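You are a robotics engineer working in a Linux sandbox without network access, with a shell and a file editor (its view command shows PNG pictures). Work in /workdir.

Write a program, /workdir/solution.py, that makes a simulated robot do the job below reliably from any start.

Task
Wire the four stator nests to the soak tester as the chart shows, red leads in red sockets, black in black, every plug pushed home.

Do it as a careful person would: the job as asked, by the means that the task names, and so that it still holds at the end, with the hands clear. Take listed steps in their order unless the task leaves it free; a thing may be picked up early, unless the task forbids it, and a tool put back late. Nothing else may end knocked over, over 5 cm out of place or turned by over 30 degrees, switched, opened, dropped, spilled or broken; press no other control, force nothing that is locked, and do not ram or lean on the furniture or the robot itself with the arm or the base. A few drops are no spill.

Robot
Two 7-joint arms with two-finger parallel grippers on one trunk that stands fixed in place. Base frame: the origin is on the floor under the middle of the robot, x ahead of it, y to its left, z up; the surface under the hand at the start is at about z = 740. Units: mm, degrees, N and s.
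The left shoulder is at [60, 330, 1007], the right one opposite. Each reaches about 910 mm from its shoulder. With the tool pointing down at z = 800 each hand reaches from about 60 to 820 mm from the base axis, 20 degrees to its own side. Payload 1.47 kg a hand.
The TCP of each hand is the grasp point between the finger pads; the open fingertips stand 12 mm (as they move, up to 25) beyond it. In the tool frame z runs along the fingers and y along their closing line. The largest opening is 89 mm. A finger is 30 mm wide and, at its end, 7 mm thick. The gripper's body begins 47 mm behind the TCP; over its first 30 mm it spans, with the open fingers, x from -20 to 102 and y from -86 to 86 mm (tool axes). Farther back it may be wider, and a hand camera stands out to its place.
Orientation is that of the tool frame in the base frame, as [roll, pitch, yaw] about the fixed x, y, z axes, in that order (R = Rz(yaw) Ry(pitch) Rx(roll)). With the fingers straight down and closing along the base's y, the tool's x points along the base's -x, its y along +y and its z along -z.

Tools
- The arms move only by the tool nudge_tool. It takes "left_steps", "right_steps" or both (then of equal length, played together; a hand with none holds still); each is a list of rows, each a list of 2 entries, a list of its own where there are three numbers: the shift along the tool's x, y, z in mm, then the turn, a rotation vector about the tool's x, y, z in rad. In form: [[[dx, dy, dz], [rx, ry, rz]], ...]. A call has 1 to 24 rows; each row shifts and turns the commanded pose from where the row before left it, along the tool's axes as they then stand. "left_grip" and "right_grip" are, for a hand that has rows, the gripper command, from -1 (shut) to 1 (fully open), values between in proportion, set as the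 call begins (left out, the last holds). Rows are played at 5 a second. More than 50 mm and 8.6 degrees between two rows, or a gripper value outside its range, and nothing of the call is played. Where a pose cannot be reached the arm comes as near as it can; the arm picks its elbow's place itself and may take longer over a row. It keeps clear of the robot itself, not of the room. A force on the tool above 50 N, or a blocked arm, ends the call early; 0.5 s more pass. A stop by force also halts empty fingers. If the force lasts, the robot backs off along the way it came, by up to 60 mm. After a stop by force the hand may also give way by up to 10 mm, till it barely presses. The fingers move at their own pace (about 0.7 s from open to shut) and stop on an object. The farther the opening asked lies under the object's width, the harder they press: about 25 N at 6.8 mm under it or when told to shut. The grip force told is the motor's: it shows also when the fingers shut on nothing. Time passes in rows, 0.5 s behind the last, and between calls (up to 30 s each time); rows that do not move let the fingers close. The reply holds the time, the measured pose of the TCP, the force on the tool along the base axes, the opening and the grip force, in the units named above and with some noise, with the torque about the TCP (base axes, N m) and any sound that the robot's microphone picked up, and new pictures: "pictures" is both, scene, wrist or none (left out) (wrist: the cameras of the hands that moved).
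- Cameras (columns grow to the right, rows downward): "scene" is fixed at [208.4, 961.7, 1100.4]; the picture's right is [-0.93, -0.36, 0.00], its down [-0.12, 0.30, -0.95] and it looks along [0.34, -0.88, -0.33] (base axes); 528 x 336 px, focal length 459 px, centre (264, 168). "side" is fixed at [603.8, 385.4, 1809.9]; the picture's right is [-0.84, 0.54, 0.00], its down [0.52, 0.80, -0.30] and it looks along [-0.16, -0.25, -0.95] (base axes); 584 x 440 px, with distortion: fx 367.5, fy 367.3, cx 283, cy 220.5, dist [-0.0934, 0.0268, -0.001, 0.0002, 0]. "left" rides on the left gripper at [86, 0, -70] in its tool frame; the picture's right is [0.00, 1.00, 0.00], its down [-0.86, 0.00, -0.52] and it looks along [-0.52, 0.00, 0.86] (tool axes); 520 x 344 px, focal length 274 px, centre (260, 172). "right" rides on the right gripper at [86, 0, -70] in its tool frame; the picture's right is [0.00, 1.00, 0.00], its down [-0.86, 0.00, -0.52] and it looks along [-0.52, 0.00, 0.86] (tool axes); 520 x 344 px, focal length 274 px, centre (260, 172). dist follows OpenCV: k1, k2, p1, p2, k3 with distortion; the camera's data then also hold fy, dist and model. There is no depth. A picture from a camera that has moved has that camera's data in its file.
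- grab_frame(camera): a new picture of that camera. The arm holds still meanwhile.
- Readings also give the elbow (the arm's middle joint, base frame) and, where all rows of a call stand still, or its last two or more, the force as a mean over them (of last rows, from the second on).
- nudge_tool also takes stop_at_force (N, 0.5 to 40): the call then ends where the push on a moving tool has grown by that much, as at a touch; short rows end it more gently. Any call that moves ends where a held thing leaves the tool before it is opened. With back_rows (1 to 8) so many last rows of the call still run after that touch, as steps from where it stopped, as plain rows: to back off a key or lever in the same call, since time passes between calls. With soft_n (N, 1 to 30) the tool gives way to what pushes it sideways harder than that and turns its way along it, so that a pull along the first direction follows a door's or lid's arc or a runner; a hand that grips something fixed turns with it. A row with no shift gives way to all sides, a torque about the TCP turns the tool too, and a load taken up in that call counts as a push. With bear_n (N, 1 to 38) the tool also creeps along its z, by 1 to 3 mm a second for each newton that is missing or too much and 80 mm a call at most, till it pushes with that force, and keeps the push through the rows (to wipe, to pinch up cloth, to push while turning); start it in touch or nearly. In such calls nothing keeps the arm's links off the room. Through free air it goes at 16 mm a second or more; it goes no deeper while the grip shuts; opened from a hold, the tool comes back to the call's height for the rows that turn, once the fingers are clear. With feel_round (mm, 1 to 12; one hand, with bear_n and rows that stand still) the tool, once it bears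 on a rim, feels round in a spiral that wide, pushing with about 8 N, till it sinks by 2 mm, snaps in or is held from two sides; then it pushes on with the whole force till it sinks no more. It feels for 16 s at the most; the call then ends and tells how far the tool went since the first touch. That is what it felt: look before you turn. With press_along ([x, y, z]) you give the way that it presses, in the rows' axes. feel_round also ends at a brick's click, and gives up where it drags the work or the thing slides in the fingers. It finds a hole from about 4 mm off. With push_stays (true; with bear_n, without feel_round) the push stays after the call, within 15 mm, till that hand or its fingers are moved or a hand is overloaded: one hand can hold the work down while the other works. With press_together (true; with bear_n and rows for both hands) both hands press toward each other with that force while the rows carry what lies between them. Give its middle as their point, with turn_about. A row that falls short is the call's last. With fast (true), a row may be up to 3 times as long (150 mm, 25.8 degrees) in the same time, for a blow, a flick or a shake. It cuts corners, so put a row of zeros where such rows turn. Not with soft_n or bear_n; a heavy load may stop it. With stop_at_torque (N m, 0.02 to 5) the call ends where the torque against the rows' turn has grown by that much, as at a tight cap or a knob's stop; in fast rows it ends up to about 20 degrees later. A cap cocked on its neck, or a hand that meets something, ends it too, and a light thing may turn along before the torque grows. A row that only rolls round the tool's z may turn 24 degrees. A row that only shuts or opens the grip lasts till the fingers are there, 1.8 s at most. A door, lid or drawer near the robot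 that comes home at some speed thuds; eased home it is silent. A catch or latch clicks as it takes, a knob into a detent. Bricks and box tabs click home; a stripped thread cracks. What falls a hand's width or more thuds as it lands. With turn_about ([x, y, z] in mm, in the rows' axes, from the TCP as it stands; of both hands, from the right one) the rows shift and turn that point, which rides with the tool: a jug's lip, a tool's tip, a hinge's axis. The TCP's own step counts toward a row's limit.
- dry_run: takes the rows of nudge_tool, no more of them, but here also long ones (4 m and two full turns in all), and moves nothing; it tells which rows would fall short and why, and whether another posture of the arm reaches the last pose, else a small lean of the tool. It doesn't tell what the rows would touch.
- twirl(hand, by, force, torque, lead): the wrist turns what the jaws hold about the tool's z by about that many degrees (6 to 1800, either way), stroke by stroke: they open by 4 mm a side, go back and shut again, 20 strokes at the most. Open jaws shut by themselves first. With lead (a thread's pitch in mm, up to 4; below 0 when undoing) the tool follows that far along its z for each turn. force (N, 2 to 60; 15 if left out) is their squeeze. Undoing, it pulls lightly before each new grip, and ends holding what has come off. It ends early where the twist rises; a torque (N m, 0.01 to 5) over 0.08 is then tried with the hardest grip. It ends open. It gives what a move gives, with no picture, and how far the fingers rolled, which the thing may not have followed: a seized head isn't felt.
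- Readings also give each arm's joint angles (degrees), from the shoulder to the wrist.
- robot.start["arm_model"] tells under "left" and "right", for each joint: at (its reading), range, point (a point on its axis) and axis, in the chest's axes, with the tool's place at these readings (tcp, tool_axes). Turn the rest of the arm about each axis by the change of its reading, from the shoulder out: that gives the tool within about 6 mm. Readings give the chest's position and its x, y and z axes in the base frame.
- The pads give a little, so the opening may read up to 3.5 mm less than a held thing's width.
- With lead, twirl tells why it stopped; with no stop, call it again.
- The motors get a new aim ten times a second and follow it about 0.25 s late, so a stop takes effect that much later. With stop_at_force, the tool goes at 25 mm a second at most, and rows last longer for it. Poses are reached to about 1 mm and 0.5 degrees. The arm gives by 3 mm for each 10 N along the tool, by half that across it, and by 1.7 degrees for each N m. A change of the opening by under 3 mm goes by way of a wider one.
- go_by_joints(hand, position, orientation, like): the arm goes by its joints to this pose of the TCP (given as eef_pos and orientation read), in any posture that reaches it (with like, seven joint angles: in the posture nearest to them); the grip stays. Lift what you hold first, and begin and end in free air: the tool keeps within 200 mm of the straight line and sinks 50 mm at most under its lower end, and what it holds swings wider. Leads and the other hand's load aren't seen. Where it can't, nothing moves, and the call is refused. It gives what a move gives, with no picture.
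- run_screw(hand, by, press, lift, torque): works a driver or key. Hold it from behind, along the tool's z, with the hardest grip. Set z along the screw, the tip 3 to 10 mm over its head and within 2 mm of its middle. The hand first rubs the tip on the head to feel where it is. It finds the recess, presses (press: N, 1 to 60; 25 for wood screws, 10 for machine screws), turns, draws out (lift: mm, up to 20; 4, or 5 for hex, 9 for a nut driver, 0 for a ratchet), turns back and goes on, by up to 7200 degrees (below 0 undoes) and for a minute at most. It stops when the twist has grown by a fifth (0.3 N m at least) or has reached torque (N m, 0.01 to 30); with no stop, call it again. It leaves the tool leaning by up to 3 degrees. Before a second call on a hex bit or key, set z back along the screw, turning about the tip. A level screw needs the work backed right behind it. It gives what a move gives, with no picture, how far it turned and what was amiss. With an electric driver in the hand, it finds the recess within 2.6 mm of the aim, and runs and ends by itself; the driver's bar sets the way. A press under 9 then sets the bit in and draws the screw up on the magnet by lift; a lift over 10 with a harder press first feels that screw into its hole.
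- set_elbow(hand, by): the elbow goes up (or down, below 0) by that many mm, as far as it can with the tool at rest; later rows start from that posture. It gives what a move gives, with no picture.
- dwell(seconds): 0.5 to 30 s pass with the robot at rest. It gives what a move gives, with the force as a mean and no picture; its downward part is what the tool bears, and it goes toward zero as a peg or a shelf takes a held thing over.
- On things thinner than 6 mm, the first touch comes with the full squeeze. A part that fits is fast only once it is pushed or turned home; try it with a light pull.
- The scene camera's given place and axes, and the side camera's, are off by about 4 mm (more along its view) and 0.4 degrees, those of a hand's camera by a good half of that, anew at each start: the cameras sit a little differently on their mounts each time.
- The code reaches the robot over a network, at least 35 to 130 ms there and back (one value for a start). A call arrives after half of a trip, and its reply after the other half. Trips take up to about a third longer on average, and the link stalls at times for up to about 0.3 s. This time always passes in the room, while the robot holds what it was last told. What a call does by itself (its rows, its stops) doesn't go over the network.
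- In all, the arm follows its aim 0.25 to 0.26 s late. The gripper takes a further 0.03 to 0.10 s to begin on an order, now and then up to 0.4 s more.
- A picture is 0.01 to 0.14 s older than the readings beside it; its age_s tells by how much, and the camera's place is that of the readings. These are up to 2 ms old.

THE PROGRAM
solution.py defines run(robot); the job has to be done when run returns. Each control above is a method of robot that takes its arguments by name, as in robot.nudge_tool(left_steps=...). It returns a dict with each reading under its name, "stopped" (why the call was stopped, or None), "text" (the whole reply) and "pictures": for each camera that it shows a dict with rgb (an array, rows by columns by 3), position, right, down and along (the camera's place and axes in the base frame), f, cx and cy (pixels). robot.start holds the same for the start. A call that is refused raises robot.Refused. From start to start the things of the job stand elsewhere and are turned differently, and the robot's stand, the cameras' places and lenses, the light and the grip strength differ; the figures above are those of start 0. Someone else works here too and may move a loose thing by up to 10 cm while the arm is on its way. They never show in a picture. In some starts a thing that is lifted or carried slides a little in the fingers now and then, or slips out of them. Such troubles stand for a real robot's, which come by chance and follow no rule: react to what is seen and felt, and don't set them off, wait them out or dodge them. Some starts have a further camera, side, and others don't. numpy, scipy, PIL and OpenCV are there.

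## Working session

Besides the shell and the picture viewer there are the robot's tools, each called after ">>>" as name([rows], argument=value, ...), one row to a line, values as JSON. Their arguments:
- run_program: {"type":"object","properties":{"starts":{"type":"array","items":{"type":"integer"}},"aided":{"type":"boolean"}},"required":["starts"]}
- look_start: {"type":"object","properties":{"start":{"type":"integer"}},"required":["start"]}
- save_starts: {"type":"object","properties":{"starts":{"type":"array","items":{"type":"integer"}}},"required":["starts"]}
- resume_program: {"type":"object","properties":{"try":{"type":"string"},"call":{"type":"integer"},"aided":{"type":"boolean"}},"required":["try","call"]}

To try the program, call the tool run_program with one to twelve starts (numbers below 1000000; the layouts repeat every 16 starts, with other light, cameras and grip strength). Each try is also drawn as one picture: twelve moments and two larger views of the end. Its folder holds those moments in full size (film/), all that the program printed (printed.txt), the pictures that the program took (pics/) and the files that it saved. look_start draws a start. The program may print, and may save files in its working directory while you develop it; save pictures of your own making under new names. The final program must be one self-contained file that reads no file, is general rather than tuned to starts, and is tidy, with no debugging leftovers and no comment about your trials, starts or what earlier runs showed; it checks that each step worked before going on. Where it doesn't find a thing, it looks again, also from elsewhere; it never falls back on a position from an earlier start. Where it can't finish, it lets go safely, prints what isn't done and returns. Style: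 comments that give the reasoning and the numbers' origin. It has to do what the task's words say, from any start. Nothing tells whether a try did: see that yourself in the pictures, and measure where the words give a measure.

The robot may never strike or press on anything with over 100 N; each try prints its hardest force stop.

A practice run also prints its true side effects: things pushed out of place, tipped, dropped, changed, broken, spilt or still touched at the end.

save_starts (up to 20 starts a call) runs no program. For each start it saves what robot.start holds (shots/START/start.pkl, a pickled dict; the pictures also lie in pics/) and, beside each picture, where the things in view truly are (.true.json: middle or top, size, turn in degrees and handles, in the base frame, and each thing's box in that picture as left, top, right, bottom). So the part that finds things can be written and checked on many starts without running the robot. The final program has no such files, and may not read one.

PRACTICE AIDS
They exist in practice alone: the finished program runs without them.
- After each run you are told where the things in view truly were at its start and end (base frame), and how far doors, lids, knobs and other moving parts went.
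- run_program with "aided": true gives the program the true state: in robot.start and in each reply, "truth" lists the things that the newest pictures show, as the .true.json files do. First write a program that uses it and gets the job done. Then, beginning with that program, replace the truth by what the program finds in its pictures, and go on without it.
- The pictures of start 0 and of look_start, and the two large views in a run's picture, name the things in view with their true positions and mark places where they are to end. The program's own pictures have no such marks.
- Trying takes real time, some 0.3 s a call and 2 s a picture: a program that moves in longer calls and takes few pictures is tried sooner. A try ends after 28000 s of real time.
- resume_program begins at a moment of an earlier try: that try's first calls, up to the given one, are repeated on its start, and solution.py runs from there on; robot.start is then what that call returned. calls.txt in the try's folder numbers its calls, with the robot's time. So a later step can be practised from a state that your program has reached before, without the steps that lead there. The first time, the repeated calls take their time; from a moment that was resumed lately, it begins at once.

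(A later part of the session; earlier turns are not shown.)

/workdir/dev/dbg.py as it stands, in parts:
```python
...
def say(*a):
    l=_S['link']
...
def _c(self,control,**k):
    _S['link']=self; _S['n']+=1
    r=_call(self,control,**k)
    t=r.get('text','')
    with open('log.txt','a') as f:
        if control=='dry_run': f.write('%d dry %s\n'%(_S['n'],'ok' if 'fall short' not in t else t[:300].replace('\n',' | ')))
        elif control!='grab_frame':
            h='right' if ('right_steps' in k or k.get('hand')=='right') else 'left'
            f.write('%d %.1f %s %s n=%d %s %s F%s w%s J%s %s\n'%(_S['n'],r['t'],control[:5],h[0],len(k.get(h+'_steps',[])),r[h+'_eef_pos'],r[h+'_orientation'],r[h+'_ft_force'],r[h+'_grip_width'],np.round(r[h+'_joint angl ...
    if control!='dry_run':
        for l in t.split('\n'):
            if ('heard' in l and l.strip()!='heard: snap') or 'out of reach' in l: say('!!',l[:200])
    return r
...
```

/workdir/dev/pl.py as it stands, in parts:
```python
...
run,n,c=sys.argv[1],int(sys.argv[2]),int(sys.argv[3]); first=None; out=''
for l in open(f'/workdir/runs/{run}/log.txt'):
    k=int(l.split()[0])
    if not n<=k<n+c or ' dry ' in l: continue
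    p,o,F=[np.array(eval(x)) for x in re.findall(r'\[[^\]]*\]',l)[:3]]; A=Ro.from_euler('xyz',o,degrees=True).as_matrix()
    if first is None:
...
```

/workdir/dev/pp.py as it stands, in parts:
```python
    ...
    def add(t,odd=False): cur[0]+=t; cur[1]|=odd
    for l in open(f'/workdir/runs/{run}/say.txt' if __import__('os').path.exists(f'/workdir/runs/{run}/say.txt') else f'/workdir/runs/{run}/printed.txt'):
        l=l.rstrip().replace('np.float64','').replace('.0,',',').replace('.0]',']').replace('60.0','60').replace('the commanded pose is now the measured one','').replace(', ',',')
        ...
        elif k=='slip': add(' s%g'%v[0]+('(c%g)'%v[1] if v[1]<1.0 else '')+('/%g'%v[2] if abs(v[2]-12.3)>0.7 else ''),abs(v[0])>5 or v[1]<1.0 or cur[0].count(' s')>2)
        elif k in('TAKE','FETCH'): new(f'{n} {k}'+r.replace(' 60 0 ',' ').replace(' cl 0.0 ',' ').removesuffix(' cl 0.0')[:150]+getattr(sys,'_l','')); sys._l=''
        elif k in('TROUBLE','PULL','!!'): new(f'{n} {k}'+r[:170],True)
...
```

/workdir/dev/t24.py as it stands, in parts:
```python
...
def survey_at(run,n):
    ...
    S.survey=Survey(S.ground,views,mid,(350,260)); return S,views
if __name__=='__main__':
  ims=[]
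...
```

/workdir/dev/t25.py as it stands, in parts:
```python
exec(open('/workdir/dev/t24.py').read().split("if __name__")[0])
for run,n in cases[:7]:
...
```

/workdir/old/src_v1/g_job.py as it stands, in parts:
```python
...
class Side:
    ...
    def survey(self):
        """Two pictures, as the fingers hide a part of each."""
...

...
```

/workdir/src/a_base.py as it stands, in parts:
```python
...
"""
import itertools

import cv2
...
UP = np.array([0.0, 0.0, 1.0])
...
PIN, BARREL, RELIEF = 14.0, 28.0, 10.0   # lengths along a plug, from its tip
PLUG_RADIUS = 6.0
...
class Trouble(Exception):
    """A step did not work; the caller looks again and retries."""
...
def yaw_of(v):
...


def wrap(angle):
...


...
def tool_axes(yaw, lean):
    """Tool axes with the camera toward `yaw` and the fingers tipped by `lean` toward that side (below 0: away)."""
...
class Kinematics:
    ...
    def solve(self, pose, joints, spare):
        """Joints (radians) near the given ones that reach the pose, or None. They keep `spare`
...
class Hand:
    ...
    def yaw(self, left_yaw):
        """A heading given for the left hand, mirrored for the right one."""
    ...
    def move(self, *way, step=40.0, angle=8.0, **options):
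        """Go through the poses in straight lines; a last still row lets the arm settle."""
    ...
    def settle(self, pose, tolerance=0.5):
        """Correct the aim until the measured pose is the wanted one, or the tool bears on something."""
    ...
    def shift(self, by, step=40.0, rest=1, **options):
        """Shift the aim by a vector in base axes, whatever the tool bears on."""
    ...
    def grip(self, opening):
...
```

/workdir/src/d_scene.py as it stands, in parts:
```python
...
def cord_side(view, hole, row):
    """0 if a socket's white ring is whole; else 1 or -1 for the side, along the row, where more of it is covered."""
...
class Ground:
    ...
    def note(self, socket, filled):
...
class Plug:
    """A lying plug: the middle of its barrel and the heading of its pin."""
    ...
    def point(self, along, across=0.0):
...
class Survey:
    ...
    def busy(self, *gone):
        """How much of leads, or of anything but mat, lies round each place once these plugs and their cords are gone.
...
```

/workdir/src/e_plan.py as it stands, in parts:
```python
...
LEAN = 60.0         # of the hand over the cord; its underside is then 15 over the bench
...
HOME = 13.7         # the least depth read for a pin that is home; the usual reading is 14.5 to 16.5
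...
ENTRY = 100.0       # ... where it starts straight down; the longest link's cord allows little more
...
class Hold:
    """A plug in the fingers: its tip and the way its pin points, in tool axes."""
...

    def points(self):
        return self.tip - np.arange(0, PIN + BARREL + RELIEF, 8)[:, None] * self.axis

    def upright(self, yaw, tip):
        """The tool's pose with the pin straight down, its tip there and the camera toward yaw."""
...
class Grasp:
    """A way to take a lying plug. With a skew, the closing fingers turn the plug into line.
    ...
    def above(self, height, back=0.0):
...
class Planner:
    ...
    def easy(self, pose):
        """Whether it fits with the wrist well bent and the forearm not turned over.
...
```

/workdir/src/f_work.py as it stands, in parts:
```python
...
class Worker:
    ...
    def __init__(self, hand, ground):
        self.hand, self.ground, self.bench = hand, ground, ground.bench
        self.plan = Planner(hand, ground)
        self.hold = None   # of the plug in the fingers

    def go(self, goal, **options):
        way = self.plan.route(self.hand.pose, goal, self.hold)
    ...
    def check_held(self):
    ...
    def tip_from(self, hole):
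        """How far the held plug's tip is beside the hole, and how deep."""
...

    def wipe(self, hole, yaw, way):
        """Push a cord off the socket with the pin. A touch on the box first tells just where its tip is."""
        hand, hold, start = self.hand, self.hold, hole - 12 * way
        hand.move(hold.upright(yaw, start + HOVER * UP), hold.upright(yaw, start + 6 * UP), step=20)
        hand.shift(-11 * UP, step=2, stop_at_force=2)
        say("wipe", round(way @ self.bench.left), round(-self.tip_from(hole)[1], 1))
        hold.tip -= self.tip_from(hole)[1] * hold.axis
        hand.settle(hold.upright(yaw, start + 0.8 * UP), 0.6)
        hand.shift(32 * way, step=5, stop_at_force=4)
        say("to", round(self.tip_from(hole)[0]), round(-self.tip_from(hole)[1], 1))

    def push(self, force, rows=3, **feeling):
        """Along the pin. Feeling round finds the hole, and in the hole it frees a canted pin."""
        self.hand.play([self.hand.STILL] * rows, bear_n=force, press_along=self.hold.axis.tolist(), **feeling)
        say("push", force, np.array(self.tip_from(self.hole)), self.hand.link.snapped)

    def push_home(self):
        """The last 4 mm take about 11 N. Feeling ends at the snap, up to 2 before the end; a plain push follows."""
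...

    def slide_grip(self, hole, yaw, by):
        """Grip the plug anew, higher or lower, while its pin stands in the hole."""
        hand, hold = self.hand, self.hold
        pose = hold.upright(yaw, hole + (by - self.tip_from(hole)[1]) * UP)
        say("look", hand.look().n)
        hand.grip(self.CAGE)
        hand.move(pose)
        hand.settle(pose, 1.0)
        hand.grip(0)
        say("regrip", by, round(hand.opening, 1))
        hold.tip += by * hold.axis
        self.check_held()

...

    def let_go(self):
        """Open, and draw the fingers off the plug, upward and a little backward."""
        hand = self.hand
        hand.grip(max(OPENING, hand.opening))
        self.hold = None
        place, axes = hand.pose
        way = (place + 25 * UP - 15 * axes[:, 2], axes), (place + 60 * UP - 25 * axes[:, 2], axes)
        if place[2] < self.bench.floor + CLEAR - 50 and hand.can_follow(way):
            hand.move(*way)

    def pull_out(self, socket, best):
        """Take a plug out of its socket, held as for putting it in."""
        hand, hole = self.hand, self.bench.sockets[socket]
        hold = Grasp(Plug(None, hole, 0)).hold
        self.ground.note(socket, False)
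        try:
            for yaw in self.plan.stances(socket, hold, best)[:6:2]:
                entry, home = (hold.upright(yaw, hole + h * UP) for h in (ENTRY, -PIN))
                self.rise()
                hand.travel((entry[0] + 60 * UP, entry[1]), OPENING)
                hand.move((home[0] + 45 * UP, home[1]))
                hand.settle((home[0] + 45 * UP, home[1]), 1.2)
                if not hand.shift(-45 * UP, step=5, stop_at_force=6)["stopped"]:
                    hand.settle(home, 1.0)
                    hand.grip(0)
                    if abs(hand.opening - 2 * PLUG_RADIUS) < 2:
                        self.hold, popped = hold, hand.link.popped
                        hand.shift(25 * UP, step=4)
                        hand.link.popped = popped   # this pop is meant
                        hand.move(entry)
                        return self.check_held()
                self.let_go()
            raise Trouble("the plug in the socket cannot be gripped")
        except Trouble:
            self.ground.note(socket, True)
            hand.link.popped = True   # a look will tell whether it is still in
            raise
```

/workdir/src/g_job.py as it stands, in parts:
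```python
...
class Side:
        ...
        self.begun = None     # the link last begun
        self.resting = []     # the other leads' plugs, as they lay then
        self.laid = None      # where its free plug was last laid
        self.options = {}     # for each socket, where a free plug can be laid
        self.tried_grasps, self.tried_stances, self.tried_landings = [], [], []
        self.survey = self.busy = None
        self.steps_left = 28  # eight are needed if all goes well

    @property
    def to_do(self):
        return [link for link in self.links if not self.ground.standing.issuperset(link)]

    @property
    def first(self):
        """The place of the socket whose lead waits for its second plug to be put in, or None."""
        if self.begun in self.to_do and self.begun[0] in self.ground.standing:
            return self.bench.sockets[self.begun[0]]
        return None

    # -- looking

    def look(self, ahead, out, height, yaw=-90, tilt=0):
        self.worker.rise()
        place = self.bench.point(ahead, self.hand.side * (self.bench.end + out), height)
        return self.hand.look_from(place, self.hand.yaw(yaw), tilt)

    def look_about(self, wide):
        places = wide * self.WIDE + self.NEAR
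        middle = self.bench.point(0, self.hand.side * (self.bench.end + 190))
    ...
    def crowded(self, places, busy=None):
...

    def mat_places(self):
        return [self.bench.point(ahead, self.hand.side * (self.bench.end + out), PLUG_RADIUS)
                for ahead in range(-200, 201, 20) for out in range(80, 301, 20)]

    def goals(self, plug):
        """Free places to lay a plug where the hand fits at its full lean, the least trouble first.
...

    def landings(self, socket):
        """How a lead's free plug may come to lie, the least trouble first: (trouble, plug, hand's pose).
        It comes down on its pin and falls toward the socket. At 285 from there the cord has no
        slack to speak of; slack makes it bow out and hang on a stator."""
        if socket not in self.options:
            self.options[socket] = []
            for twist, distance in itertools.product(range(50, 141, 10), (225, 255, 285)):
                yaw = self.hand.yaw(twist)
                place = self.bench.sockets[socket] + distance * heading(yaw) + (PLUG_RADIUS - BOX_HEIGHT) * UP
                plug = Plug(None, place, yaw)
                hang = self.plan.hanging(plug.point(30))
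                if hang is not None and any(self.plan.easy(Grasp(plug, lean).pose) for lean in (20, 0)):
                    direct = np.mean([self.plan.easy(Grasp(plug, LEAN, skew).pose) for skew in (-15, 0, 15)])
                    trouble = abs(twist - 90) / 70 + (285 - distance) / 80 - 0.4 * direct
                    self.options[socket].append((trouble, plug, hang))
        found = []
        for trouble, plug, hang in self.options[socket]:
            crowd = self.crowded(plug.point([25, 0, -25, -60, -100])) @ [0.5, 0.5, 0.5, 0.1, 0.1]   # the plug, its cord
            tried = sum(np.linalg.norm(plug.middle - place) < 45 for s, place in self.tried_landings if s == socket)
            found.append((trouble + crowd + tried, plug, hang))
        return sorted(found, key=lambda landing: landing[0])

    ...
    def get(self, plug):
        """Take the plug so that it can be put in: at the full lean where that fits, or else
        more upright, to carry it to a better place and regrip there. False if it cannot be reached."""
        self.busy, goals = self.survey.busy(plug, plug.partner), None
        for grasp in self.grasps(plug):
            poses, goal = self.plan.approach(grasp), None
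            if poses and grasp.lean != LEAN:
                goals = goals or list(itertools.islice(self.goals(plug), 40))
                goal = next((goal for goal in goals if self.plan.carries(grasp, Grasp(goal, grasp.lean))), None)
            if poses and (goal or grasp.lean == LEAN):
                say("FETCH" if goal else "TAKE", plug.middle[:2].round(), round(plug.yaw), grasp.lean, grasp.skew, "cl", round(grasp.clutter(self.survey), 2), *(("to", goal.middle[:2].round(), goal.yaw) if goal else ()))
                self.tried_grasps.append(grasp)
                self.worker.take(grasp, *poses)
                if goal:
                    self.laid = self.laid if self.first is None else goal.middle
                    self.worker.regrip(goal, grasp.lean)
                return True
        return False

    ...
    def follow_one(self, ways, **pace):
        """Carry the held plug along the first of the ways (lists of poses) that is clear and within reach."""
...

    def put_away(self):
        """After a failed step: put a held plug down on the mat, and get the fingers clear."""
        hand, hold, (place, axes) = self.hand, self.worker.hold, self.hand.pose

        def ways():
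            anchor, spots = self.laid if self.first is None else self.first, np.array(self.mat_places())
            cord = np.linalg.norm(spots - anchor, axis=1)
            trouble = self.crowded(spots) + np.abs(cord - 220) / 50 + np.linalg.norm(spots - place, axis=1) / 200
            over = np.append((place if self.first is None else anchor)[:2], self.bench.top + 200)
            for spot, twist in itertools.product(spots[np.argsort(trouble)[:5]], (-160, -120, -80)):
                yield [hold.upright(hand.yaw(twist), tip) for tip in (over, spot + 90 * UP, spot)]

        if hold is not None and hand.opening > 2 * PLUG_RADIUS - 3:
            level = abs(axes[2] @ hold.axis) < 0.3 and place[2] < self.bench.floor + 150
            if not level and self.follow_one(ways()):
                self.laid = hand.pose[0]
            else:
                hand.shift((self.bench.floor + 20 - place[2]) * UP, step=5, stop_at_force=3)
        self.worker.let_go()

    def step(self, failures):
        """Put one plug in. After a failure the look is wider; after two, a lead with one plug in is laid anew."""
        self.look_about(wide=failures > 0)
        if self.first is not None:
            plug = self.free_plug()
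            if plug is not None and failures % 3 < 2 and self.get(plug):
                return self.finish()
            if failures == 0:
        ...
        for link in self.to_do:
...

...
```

View /workdir/out/m.png

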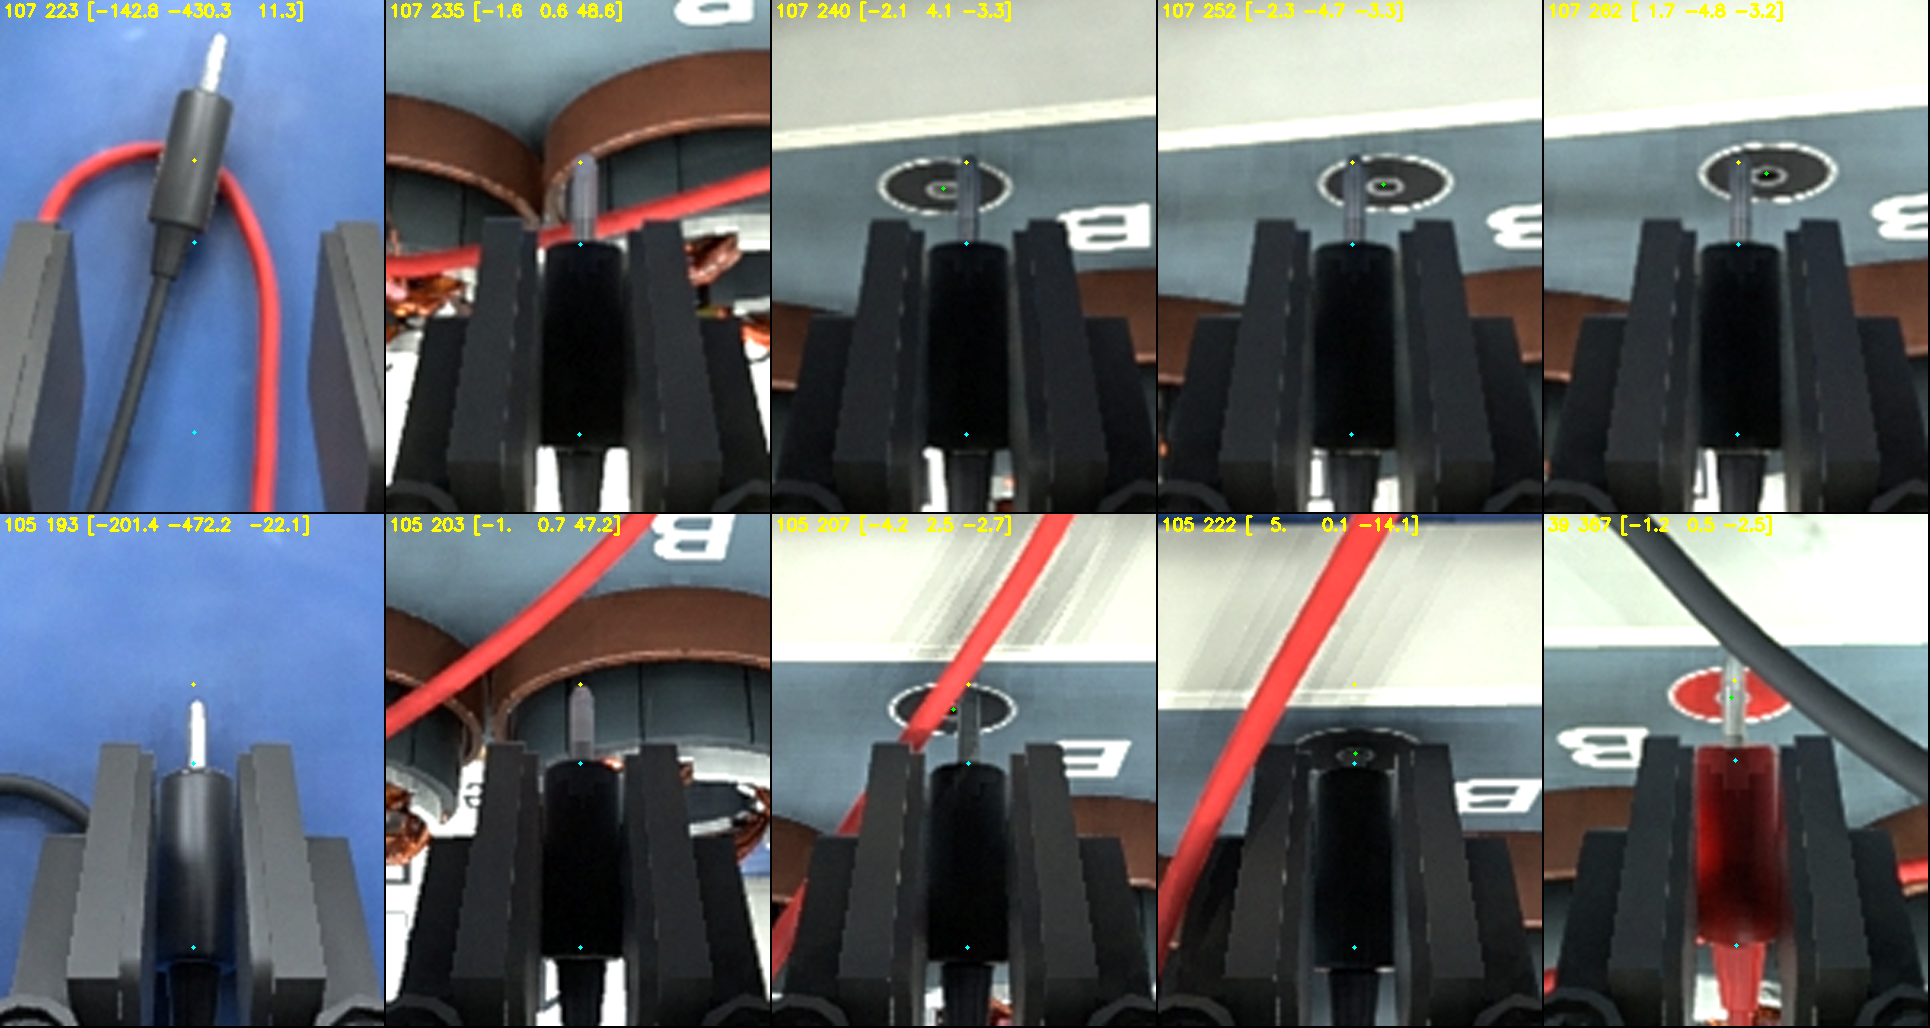

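```bash
cd /workdir && python3 - <<'EOF'
def sub(f,a,b):
    s=open(f).read(); assert s.count(a)==1,(f,a,s.count(a)); open(f,'w').write(s.replace(a,b))
def between(f,a,b,new):
    s=open(f).read(); i=s.index(a); j=s.index(b,i); open(f,'w').write(s[:i]+new+s[j:])
f='src/f_work.py'
sub(f,'''        self.hold = None   # of the plug in the fingers
''','''        self.hold = None                        # of the plug in the fingers
        self.blocked = collections.Counter()    # how often a cord seemed to be in the way at each socket
''')
sub('src/a_base.py','import itertools\n','import collections\nimport itertools\n')
between(f,'    def wipe(self','    def push(self','''    def wipe(self, hole, yaw, way):
        """Come down beside the socket and push cords off it. A touch on the box tells just where the tip is."""
        hand, hold, start = self.hand, self.hold, hole - 14 * way
        heights = -self.tip_from(hole)[1], 6
        hand.move(*(hold.upright(yaw, start + height * UP) for height in heights), step=20)
        hand.shift(-11 * UP, step=2, stop_at_force=2)
        say("wipe", round(way @ self.bench.left + 2 * way @ self.bench.ahead), round(-self.tip_from(hole)[1], 1))
        hold.tip -= self.tip_from(hole)[1] * hold.axis
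        hand.settle(hold.upright(yaw, start + 0.8 * UP), 0.6)
        hand.shift(33 * way, step=5, stop_at_force=4)   # to just short of the box's edge, 20 from the nests' row
        say("to", round(self.tip_from(hole)[0]), round(-self.tip_from(hole)[1], 1))

''')
between(f,'    def slide_grip(self','    def let_go(self','''    def regrip_standing(self, hole, yaw):
        """Let the plug right itself in the hole, and grip it 2 higher than usual: clear of a cord on the box."""
        hand, hold = self.hand, Hold.usual()
        hold.tip += 2 * hold.axis
        pose = hold.upright(yaw, hole - self.tip_from(hole)[1] * UP)
        say("look", hand.look().n)
        hand.grip(self.CAGE)
        hand.move(pose)
        hand.settle(pose, 1.0)
        hand.grip(0)
        say("regrip", round((hold.tip - self.hold.tip) @ hold.axis, 1), round(hand.opening, 1))
        self.hold = hold
        self.check_held()

    def put_in(self, socket, yaw):
        """From over the socket: find the hole, push the plug home, let go. A cord under the barrel keeps the
        plug 2 to 4 high, also one that hung in the air over the socket; each new try wipes another way."""
        hand, link, bench, hole = self.hand, self.hand.link, self.bench, self.bench.sockets[socket]
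        self.hole = hole
        side = cord_side(hand.look(), hole, bench.left)
        ways = itertools.cycle((bench.ahead, -bench.ahead, (side or 1) * bench.left, -(side or 1) * bench.left))
        ways = itertools.chain([side * bench.left], ways)
        for tries, way in enumerate(itertools.islice(ways, self.blocked[socket], self.blocked[socket] + 4)):
            if way.any():
                self.wipe(hole, yaw, way)
            hand.move(self.hold.upright(yaw, hole + UP))
            hand.settle(self.hold.upright(yaw, hole + UP), 0.8)
            self.check_held()
            link.snapped = False
            self.push(6, feel_round=5 if tries else 3)   # lightly, or the dragging pin turns the plug in the fingers
            beside, depth = self.tip_from(hole)
            found = beside < 5.5 and 6 < depth < PIN + 2
            if found and tries and not link.snapped:
                self.regrip_standing(hole, yaw)
            if found or link.snapped:
                self.push_home()
            self.ground.note(socket, link.snapped)
            if link.snapped and (self.tip_from(hole)[1] > HOME or tries == 3):
                return self.let_go()
            say("look", hand.look().n)
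            askew = self.tip_from(hole)[1] > PIN + 5 if found else depth > 2   # the tip cannot be where it should
            hand.shift(25 * UP, step=4)
            hand.move(self.hold.upright(yaw, hole + ENTRY * UP))
            self.check_held()
            self.ground.note(socket, False)
            if askew:
                raise Trouble("the plug sits askew in the fingers")
            self.blocked[socket] += 1
        raise Trouble("the plug does not go home")

''')
sub(f,'''        hand, hole = self.hand, self.bench.sockets[socket]
        hold = Grasp(Plug(None, hole, 0)).hold
''','''        hand, hole, hold = self.hand, self.bench.sockets[socket], Hold.usual()
''')
sub('src/e_plan.py','''    def points(self):
        return self.tip - np.arange''','''    @staticmethod
    def usual():
        return Grasp(Plug(None, np.zeros(3), 0)).hold

    def points(self):
        return self.tip - np.arange''')
f='src/g_job.py'
between(f,'    def mat_places(self','    def landings(self','''    def goals(self, near, busy):
        """Free places to lay a plug where the hand fits at its full lean, the least trouble first.
        A cord springs back unless it runs straight back from the plug."""
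        found, twists = [], (-120, -105, -90, -75, -60, 75, 90, 105)
        for ahead, out, twist in itertools.product(range(-200, 201, 20), range(80, 301, 20), twists):
            place = self.bench.point(ahead, self.hand.side * (self.bench.end + out), PLUG_RADIUS)
            goal, cord = Plug(None, place, self.hand.yaw(twist)), (place - self.anchor)[:2]
            bend = abs(wrap(goal.yaw - yaw_of(cord)))
            if self.first is None or (200 < np.linalg.norm(cord) < 295 and bend < 50):
                found.append((np.linalg.norm((place - near)[:2]) / 150 + bend / 60, goal))
        crowds = self.crowded(np.reshape([goal.middle for _, goal in found], (-1, 3)), busy)
        ranked = (found[i][1] for i in np.argsort([cost for cost, _ in found] + 1.5 * crowds))
        return (goal for goal in ranked if all(self.plan.easy(Grasp(goal).above(0, back)) for back in (10, -15)))

''')
sub(f,'''    # -- looking
''','''    @property
    def anchor(self):
        """Where the cord of the plug at hand leads to."""
        return self.laid if self.first is None else self.first

    # -- looking
''')
sub(f,'self.goals(plug), 40','self.goals(plug.middle, self.survey.busy(plug)), 40')
between(f,'    def put_away(self','    def step(self','''    def put_away(self):
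        """After a failed step: lay a held plug flat on the mat, and get the fingers clear.
        It goes back the way it came, for a twisted cord kinks."""
        hand, hold, (place, axes) = self.hand, self.worker.hold, self.hand.pose

        def ways():
            passes = [] if self.first is None else [[(self.first + height * UP, axes)] for height in (230, 170)]
            for goal in itertools.islice(self.goals(place if self.first is None else self.laid, self.busy), 10):
                end = Grasp(goal).above(20)
                for stops, lean in itertools.product(passes + [[]], (20, LEAN)):
                    yield [*stops, (end[0] + 0.35 * (self.anchor - end[0]) + 130 * UP, tool_axes(goal.yaw, lean)), end]

        if hold is not None and hand.opening > 2 * PLUG_RADIUS - 3:
            level = abs(axes[2] @ hold.axis) < 0.3 and place[2] < self.bench.floor + 150
            if not level and self.follow_one(ways(), step=30):
                self.laid = hand.pose[0]
                say("AWAY", hand.pose[0].round(), round(yaw_of(hand.pose[1][:, 1]) + 90))
            hand.shift((self.bench.floor + 20 - hand.pose[0][2]) * UP, step=5, stop_at_force=3)
        self.worker.let_go()

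''')
s=open('dev/pp.py').read().replace("('TAKE','FETCH')","('TAKE','FETCH','ASIDE')"); open('dev/pp.py','w').write(s)
EOF
grep -n "mat_places\|slide_grip\|HOVER" src/*.py; cat > dev/t30.py <<'EOF'
exec(open('/workdir/dev/t24.py').read().split("if __name__")[0])
import re
# put_away offline: at each CARRY of some runs, pretend the hand is at ENTRY over the socket
def sock(c,k): c=int(c!='red'); return (0,2*'1234'.index(k)+c) if k in '1234' else (1,2*'ABCD'.index(k)+c)
for run in sys.argv[1:]:
    L=open(f'/workdir/runs/{run}/say.txt').read().split('\n'); out=[]
    log={int(l.split()[0]):l for l in open(f'/workdir/runs/{run}/log.txt') if ' dry ' not in l}
    for l in L:
        m=re.match(r'\[(\d+) \d+\] (TAKE|FETCH) ',l)
        if m: nt=int(m[1])
        m=re.match(r'\[(\d+) \d+\] SPREAD \[(\S+), (\S+)\]',l)
        if m: laid=np.array([float(m[2]),float(m[3]),746]); isfirst=True
        m=re.match(r'\[(\d+) \d+\] CARRY (\w+) (\w) psi (\S+)',l)
        if not m: continue
        n=int(m[1]); s=sock(m[2],m[3]); yaw=float(m[4])
        S,views=survey_at(run,nt); h=S.hand
        S.begun=[k for k in S.links if s in k][0]
        if S.first is None: S.laid=laid
        S.busy=S.survey.busy()
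        k=min(j for j in log if j>n+1 and ' nudge ' in log[j]); a=[eval(x) for x in re.findall(r'\[[^\]]*\]',log[k])[:4]]
        hold=S.worker.hold=Hold.usual(); pose=hold.upright(yaw,S.bench.sockets[s]+ENTRY*UP); J=h.arm.solve(pose,np.radians(a[3]),0)
        if J is None: out.append('noJ'); continue
        h.link.now.update({h.name+'_eef_pos':pose[0],h.name+'_orientation':Rotation.from_matrix(pose[1]).as_euler('xyz',degrees=True),h.name+'_joint angles':np.degrees(J),h.name+'_grip_width':12.3})
        got=[]; h.move=lambda *w,**k:got.append(w); h.shift=lambda *a,**k:None; S.worker.let_go=lambda:None; _say=say; say=lambda *a:None
        t=time.time(); S.put_away(); say=_say
        out.append(f"{m[2][0]}{m[3]}:"+(f"{got[0][-1][0][:2].round()} {round(wrap(yaw_of(got[0][-1][1][:,1])+90))} n{len(got[0])} c{np.linalg.norm((got[0][-1][0]-S.anchor)[:2]):.0f}" if got else 'NONE')+f' {time.time()-t:.0f}s')
    print(run,' | '.join(out),flush=True)
EOF
(python3 dev/t30.py 024_start101 024_start110 > out/a.txt 2>&1 & python3 dev/t30.py 024_start102 024_start105 > out/b.txt 2>&1; wait); cat out/a.txt out/b.txt
```

```text
src/e_plan.py:9:HOVER = 48.0        # of a pin over its socket: clear of the standing plugs' 38
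src/g_job.py:231:            hover, home = (hold.upright(yaw, self.bench.sockets[socket] + h * UP) for h in (HOVER, -PIN - 5))
024_start101 r1:[590. 400.] -120 n3 c160 0s | rC:[656. 485.] 75 n8 c247 0s | b4:[ 665. -197.] 105 n3 c130 0s | bB:[ 655. -360.] -75 n8 c266 0s | b1:[691. 340.] -60 n4 c182 0s | bC:[676. 445.] 75 n8 c259 0s | r4:[ 671. -195.] 60 n4 c171 0s | rB:[ 655. -320.] -75 n8 c274 0s | bA:[666. 342.] -105 n4 c147 0s | b2:[666. 465.] 105 n9 c274 0s | rD:[ 685. -197.] 105 n3 c154 0s | r3:[ 665. -320.] -105 n9 c274 0s | rA:[671. 340.] -60 n5 c92 0s | r2:[586. 485.] 105 n9 c275 0s | bD:[ 665. -197.] 105 n4 c104 0s | b3:[ 775. -360.] -75 n9 c268 0s
024_start110 r1:[570. 369.] -120 n3 c199 0s | rC:[595. 434.] 75 n8 c258 0s | b4:[ 545. -248.] 105 n3 c119 0s | bB:[ 656. -371.] -75 n8 c268 0s | bA:[620. 292.] -90 n4 c149 0s | b2:[580. 413.] 90 n9 c271 0s | r4:[ 561. -249.] 90 n4 c169 0s | rB:[ 481. -370.] -90 n9 c270 0s | rA:[620. 292.] -90 n4 c95 0s | r2:[640. 433.] 90 n9 c242 0s | rD:[ 585. -248.] 105 n3 c154 0s | r3:[ 601. -370.] -90 n9 c269 0s | b1:[430. 289.] -120 n3 c154 0s | bC:[480. 413.] 90 n9 c270 0s | bD:[ 565. -248.] 105 n4 c98 0s | b3:[ 566. -411.] -105 n9 c267 0s
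024_start102 r1:[460. 389.] -120 n3 c125 0s | rC:[496. 514.] 105 n9 c229 0s | b4:[ 595. -147.] 105 n3 c119 0s | bB:[ 626. -310.] -75 n8 c271 0s | b1:[566. 471.] -75 n4 c232 0s | bC:[496. 514.] 105 n9 c276 0s | r4:[ 651. -148.] 90 n4 c190 0s | rB:[ 626. -250.] -75 n8 c259 0s | rA:[581. 449.] -60 n5 c165 0s | r2:[536. 534.] 105 n9 c275 0s | bD:[ 651. -148.] 90 n4 c93 0s | b3:[ 650. -310.] -90 n9 c261 0s | bA:[671. 392.] -90 n3 c161 0s | b2:[726. 514.] 75 n8 c276 0s | rD:[ 635. -147.] 105 n4 c144 0s | r3:[ 670. -270.] -90 n9 c269 0s
024_start105 r1:[470. 342.] -90 n4 c109 0s | rC:[430. 484.] 90 n8 c242 0s | b4:[ 461. -196.] 60 n4 c103 0s | bB:[ 355. -301.] -105 n9 c224 0s | bB:[ 565. -281.] -75 n8 c213 0s | b1:[485. 341.] -75 n4 c158 0s | bC:[430. 464.] 90 n8 c270 0s | r4:[ 510. -199.] 90 n4 c169 0s | rB:[ 470. -320.] -90 n9 c269 0s | bA:[535. 341.] -105 n4 c144 0s | b2:[550. 464.] 90 n9 c269 0s | rD:[ 535. -198.] 105 n4 c144 0s | r3:[ 570. -320.] -90 n9 c269 0s | rA:[521. 339.] -60 n5 c94 0s | r2:[435. 484.] 105 n9 c275 0s | bD:[ 515. -198.] 105 n4 c98 0s | b3:[ 570. -360.] -90 n9 c261 0s
```

```bash
cd /workdir; ls; wc -l src/*; cat dev/build.sh dev/final.sh; cat dev/dbg.py
```

```text
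dev
old
out
pics
runs
shots
solution.py
src
start0
  385 src/a_base.py
  128 src/b_bench.py
   28 src/c_chart.py
  250 src/d_scene.py
  162 src/e_plan.py
  270 src/f_work.py
  447 src/g_job.py
 1670 total
#!/bin/sh
cd /workdir && cat src/*.py dev/dbg.py > solution.py && python3 -c "import ast;ast.parse(open('solution.py').read())"
#!/bin/sh
# the sources without their logging lines
cd /workdir && cat src/*.py | grep -v -E '^\s*(say\(|self\.hole = hole$)' > ${1:-solution.py} && python3 -c "import ast;ast.parse(open('${1:-solution.py}').read())"


# ---- development only
import pickle as _pk, time as _tm
_S={'n':0,'link':None,'t0':_tm.time(),'cpu':_tm.process_time()}
RESUME=None
def say(*a):
    l=_S['link']
    with open('say.txt','a') as f: print('[%d %.0f]'%(_S['n'],l.now['t'] if l else 0),*[(np.round(x,1).tolist() if isinstance(x,np.ndarray) else x) for x in a],file=f)
def _vd(v):
    d=dict(v.__dict__); d['rgb']=d['rgb'].astype(np.uint8); return d
_call=Link.call
def _c(self,control,**k):
    _S['link']=self; _S['n']+=1
    r=_call(self,control,**k)
    t=r.get('text','')
    with open('log.txt','a') as f:
        if control=='dry_run': f.write('%d dry %s\n'%(_S['n'],'ok' if 'fall short' not in t else t[:300].replace('\n',' | ')))
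        elif control!='grab_frame':
            h='right' if ('right_steps' in k or k.get('hand')=='right') else 'left'
            f.write('%d %.1f %s %s n=%d %s %s F%s w%s J%s %s\n'%(_S['n'],r['t'],control[:5],h[0],len(k.get(h+'_steps',[])),r[h+'_eef_pos'],r[h+'_orientation'],r[h+'_ft_force'],r[h+'_grip_width'],np.round(r[h+'_joint angles']).astype(int).tolist(),' | '.join(l for l in t.split('\n') if 'heard' in l or 'stopped' in l or 'reach' in l)))
    if control!='dry_run':
        for l in t.split('\n'):
            if ('heard' in l and l.strip()!='heard: snap') or 'out of reach' in l: say('!!',l[:200])
    return r
Link.call=_c
_look=Hand.look
def _z(h):
    b=_S.get('bench')
    for t in h.link.now.get('truth') or []:
        if b is not None and t['name'].endswith(' plug') and 775<t['centre'][2]<800:
            d=np.linalg.norm(b.sockets[...,:2]-t['centre'][:2],axis=2); k=np.unravel_index(d.argmin(),d.shape)
            if d.min()<5 and _S.setdefault('z',{}).get(k)!=t['centre'][2]: _S['z'][k]=t['centre'][2]; say('Z',socket_name(k).replace(' ',''),round(t['centre'][2]-782))
def _l(self):
    v=_look(self); _z(self); v.n=_S['n']; v.who=self.name; _pk.dump(_vd(v),open('v%04d.pkl'%_S['n'],'wb')); return v
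Hand.look=_l
_hi=Hand.__init__
def _h(self,link,name):
    _hi(self,link,name); _S.setdefault('hands',{}).setdefault(name,self)
Hand.__init__=_h
_step=Side.step
def _s(self,*a):
    g=self.ground; b=g.bench; _S['bench']=b
    pl=lambda L:[(p.colour,p.middle,p.yaw) for p in L]
    st=dict(bench=b.__dict__,things=g.things.astype(np.int16),table=g.table,standing=set(g.standing),links=list(self.links),begun=self.begun,laid=self.laid,popped=self.hand.link.popped,hand=self.hand.name,err=self.hand.camera_error.copy(),errs={k:h.camera_error.copy() for k,h in _S['hands'].items()},resting=pl(self.resting),grasps=[(pl([q.plug])[0],q.lean,q.skew) for q in self.tried_grasps],stances=self.tried_stances,landings=self.tried_landings,now={k:v for k,v in self.hand.link.now.items() if k not in('pictures','truth')})
    _pk.dump(st,open('s%04d.pkl'%_S['n'],'wb'))
    return _step(self,*a)
Side.step=_s
def _load(robot,run_,n):
    st=_pk.load(open('/workdir/runs/%s/s%04d.pkl'%(run_,n),'rb')); _S['n']=n
    link=Link(robot); link.now={**st['now'],**link.now}; _S['link']=link
    hs={k:Hand(link,k) for k in('left','right')}
    for k in hs: hs[k].camera_error[:]=st['errs'][k]
    b=Bench.__new__(Bench); b.__dict__.update(st['bench']); g=Ground(b); g.things=st['things'].astype(float); g.table=st['table']; g.standing=st['standing']; g._update()
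    s=Side(hs[st['hand']],g,st['links']); s.begun=st['begun']; s.laid=st['laid']; s.tried_stances=st['stances']; s.tried_landings=st['landings']; s.resting=[Plug(*p) for p in st['resting']]; s.tried_grasps=[Grasp(Plug(*p),a,b) for p,a,b in st['grasps']]
    _S['bench']=b
    return s
_run=run
def run(robot):
    try:
        if RESUME: RESUME[2](_load(robot,*RESUME[:2]))
        else: _run(robot)
    finally:
        try:
            h=_S['hands']['left']; b=_S['bench']; h.park(); _S['hands']['right'].park()
            T=[]; ims=[]
            for y in (150,-20):
                v=h.look_from(b.point(-120,y,330),180,12); ims.append(v.rgb[::-1,::-1,::-1].astype(np.uint8)); T+=h.link.now.get('truth') or []
            cv2.imwrite('end.png',np.hstack(ims))
            if T:
                P=[t for t in T if t['name'].endswith(' plug')]; out=''
                for r in (1,0):
                    for c in range(8):
                        q=[t for t in P if np.hypot(*(np.array(t['centre'][:2])-b.sockets[r,c][:2]))<5]
                        out+=' '+(q[0]['name'][0]+'%d'%(q[0]['centre'][2]-782) if q else '--')
                    out+=' |'
                print('TRUTH',out)
            h.park()
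        except Exception as e: print('end',e)
        print('real %.0f s, cpu %.0f'%(_tm.time()-_S['t0'],_tm.process_time()-_S['cpu']))
```

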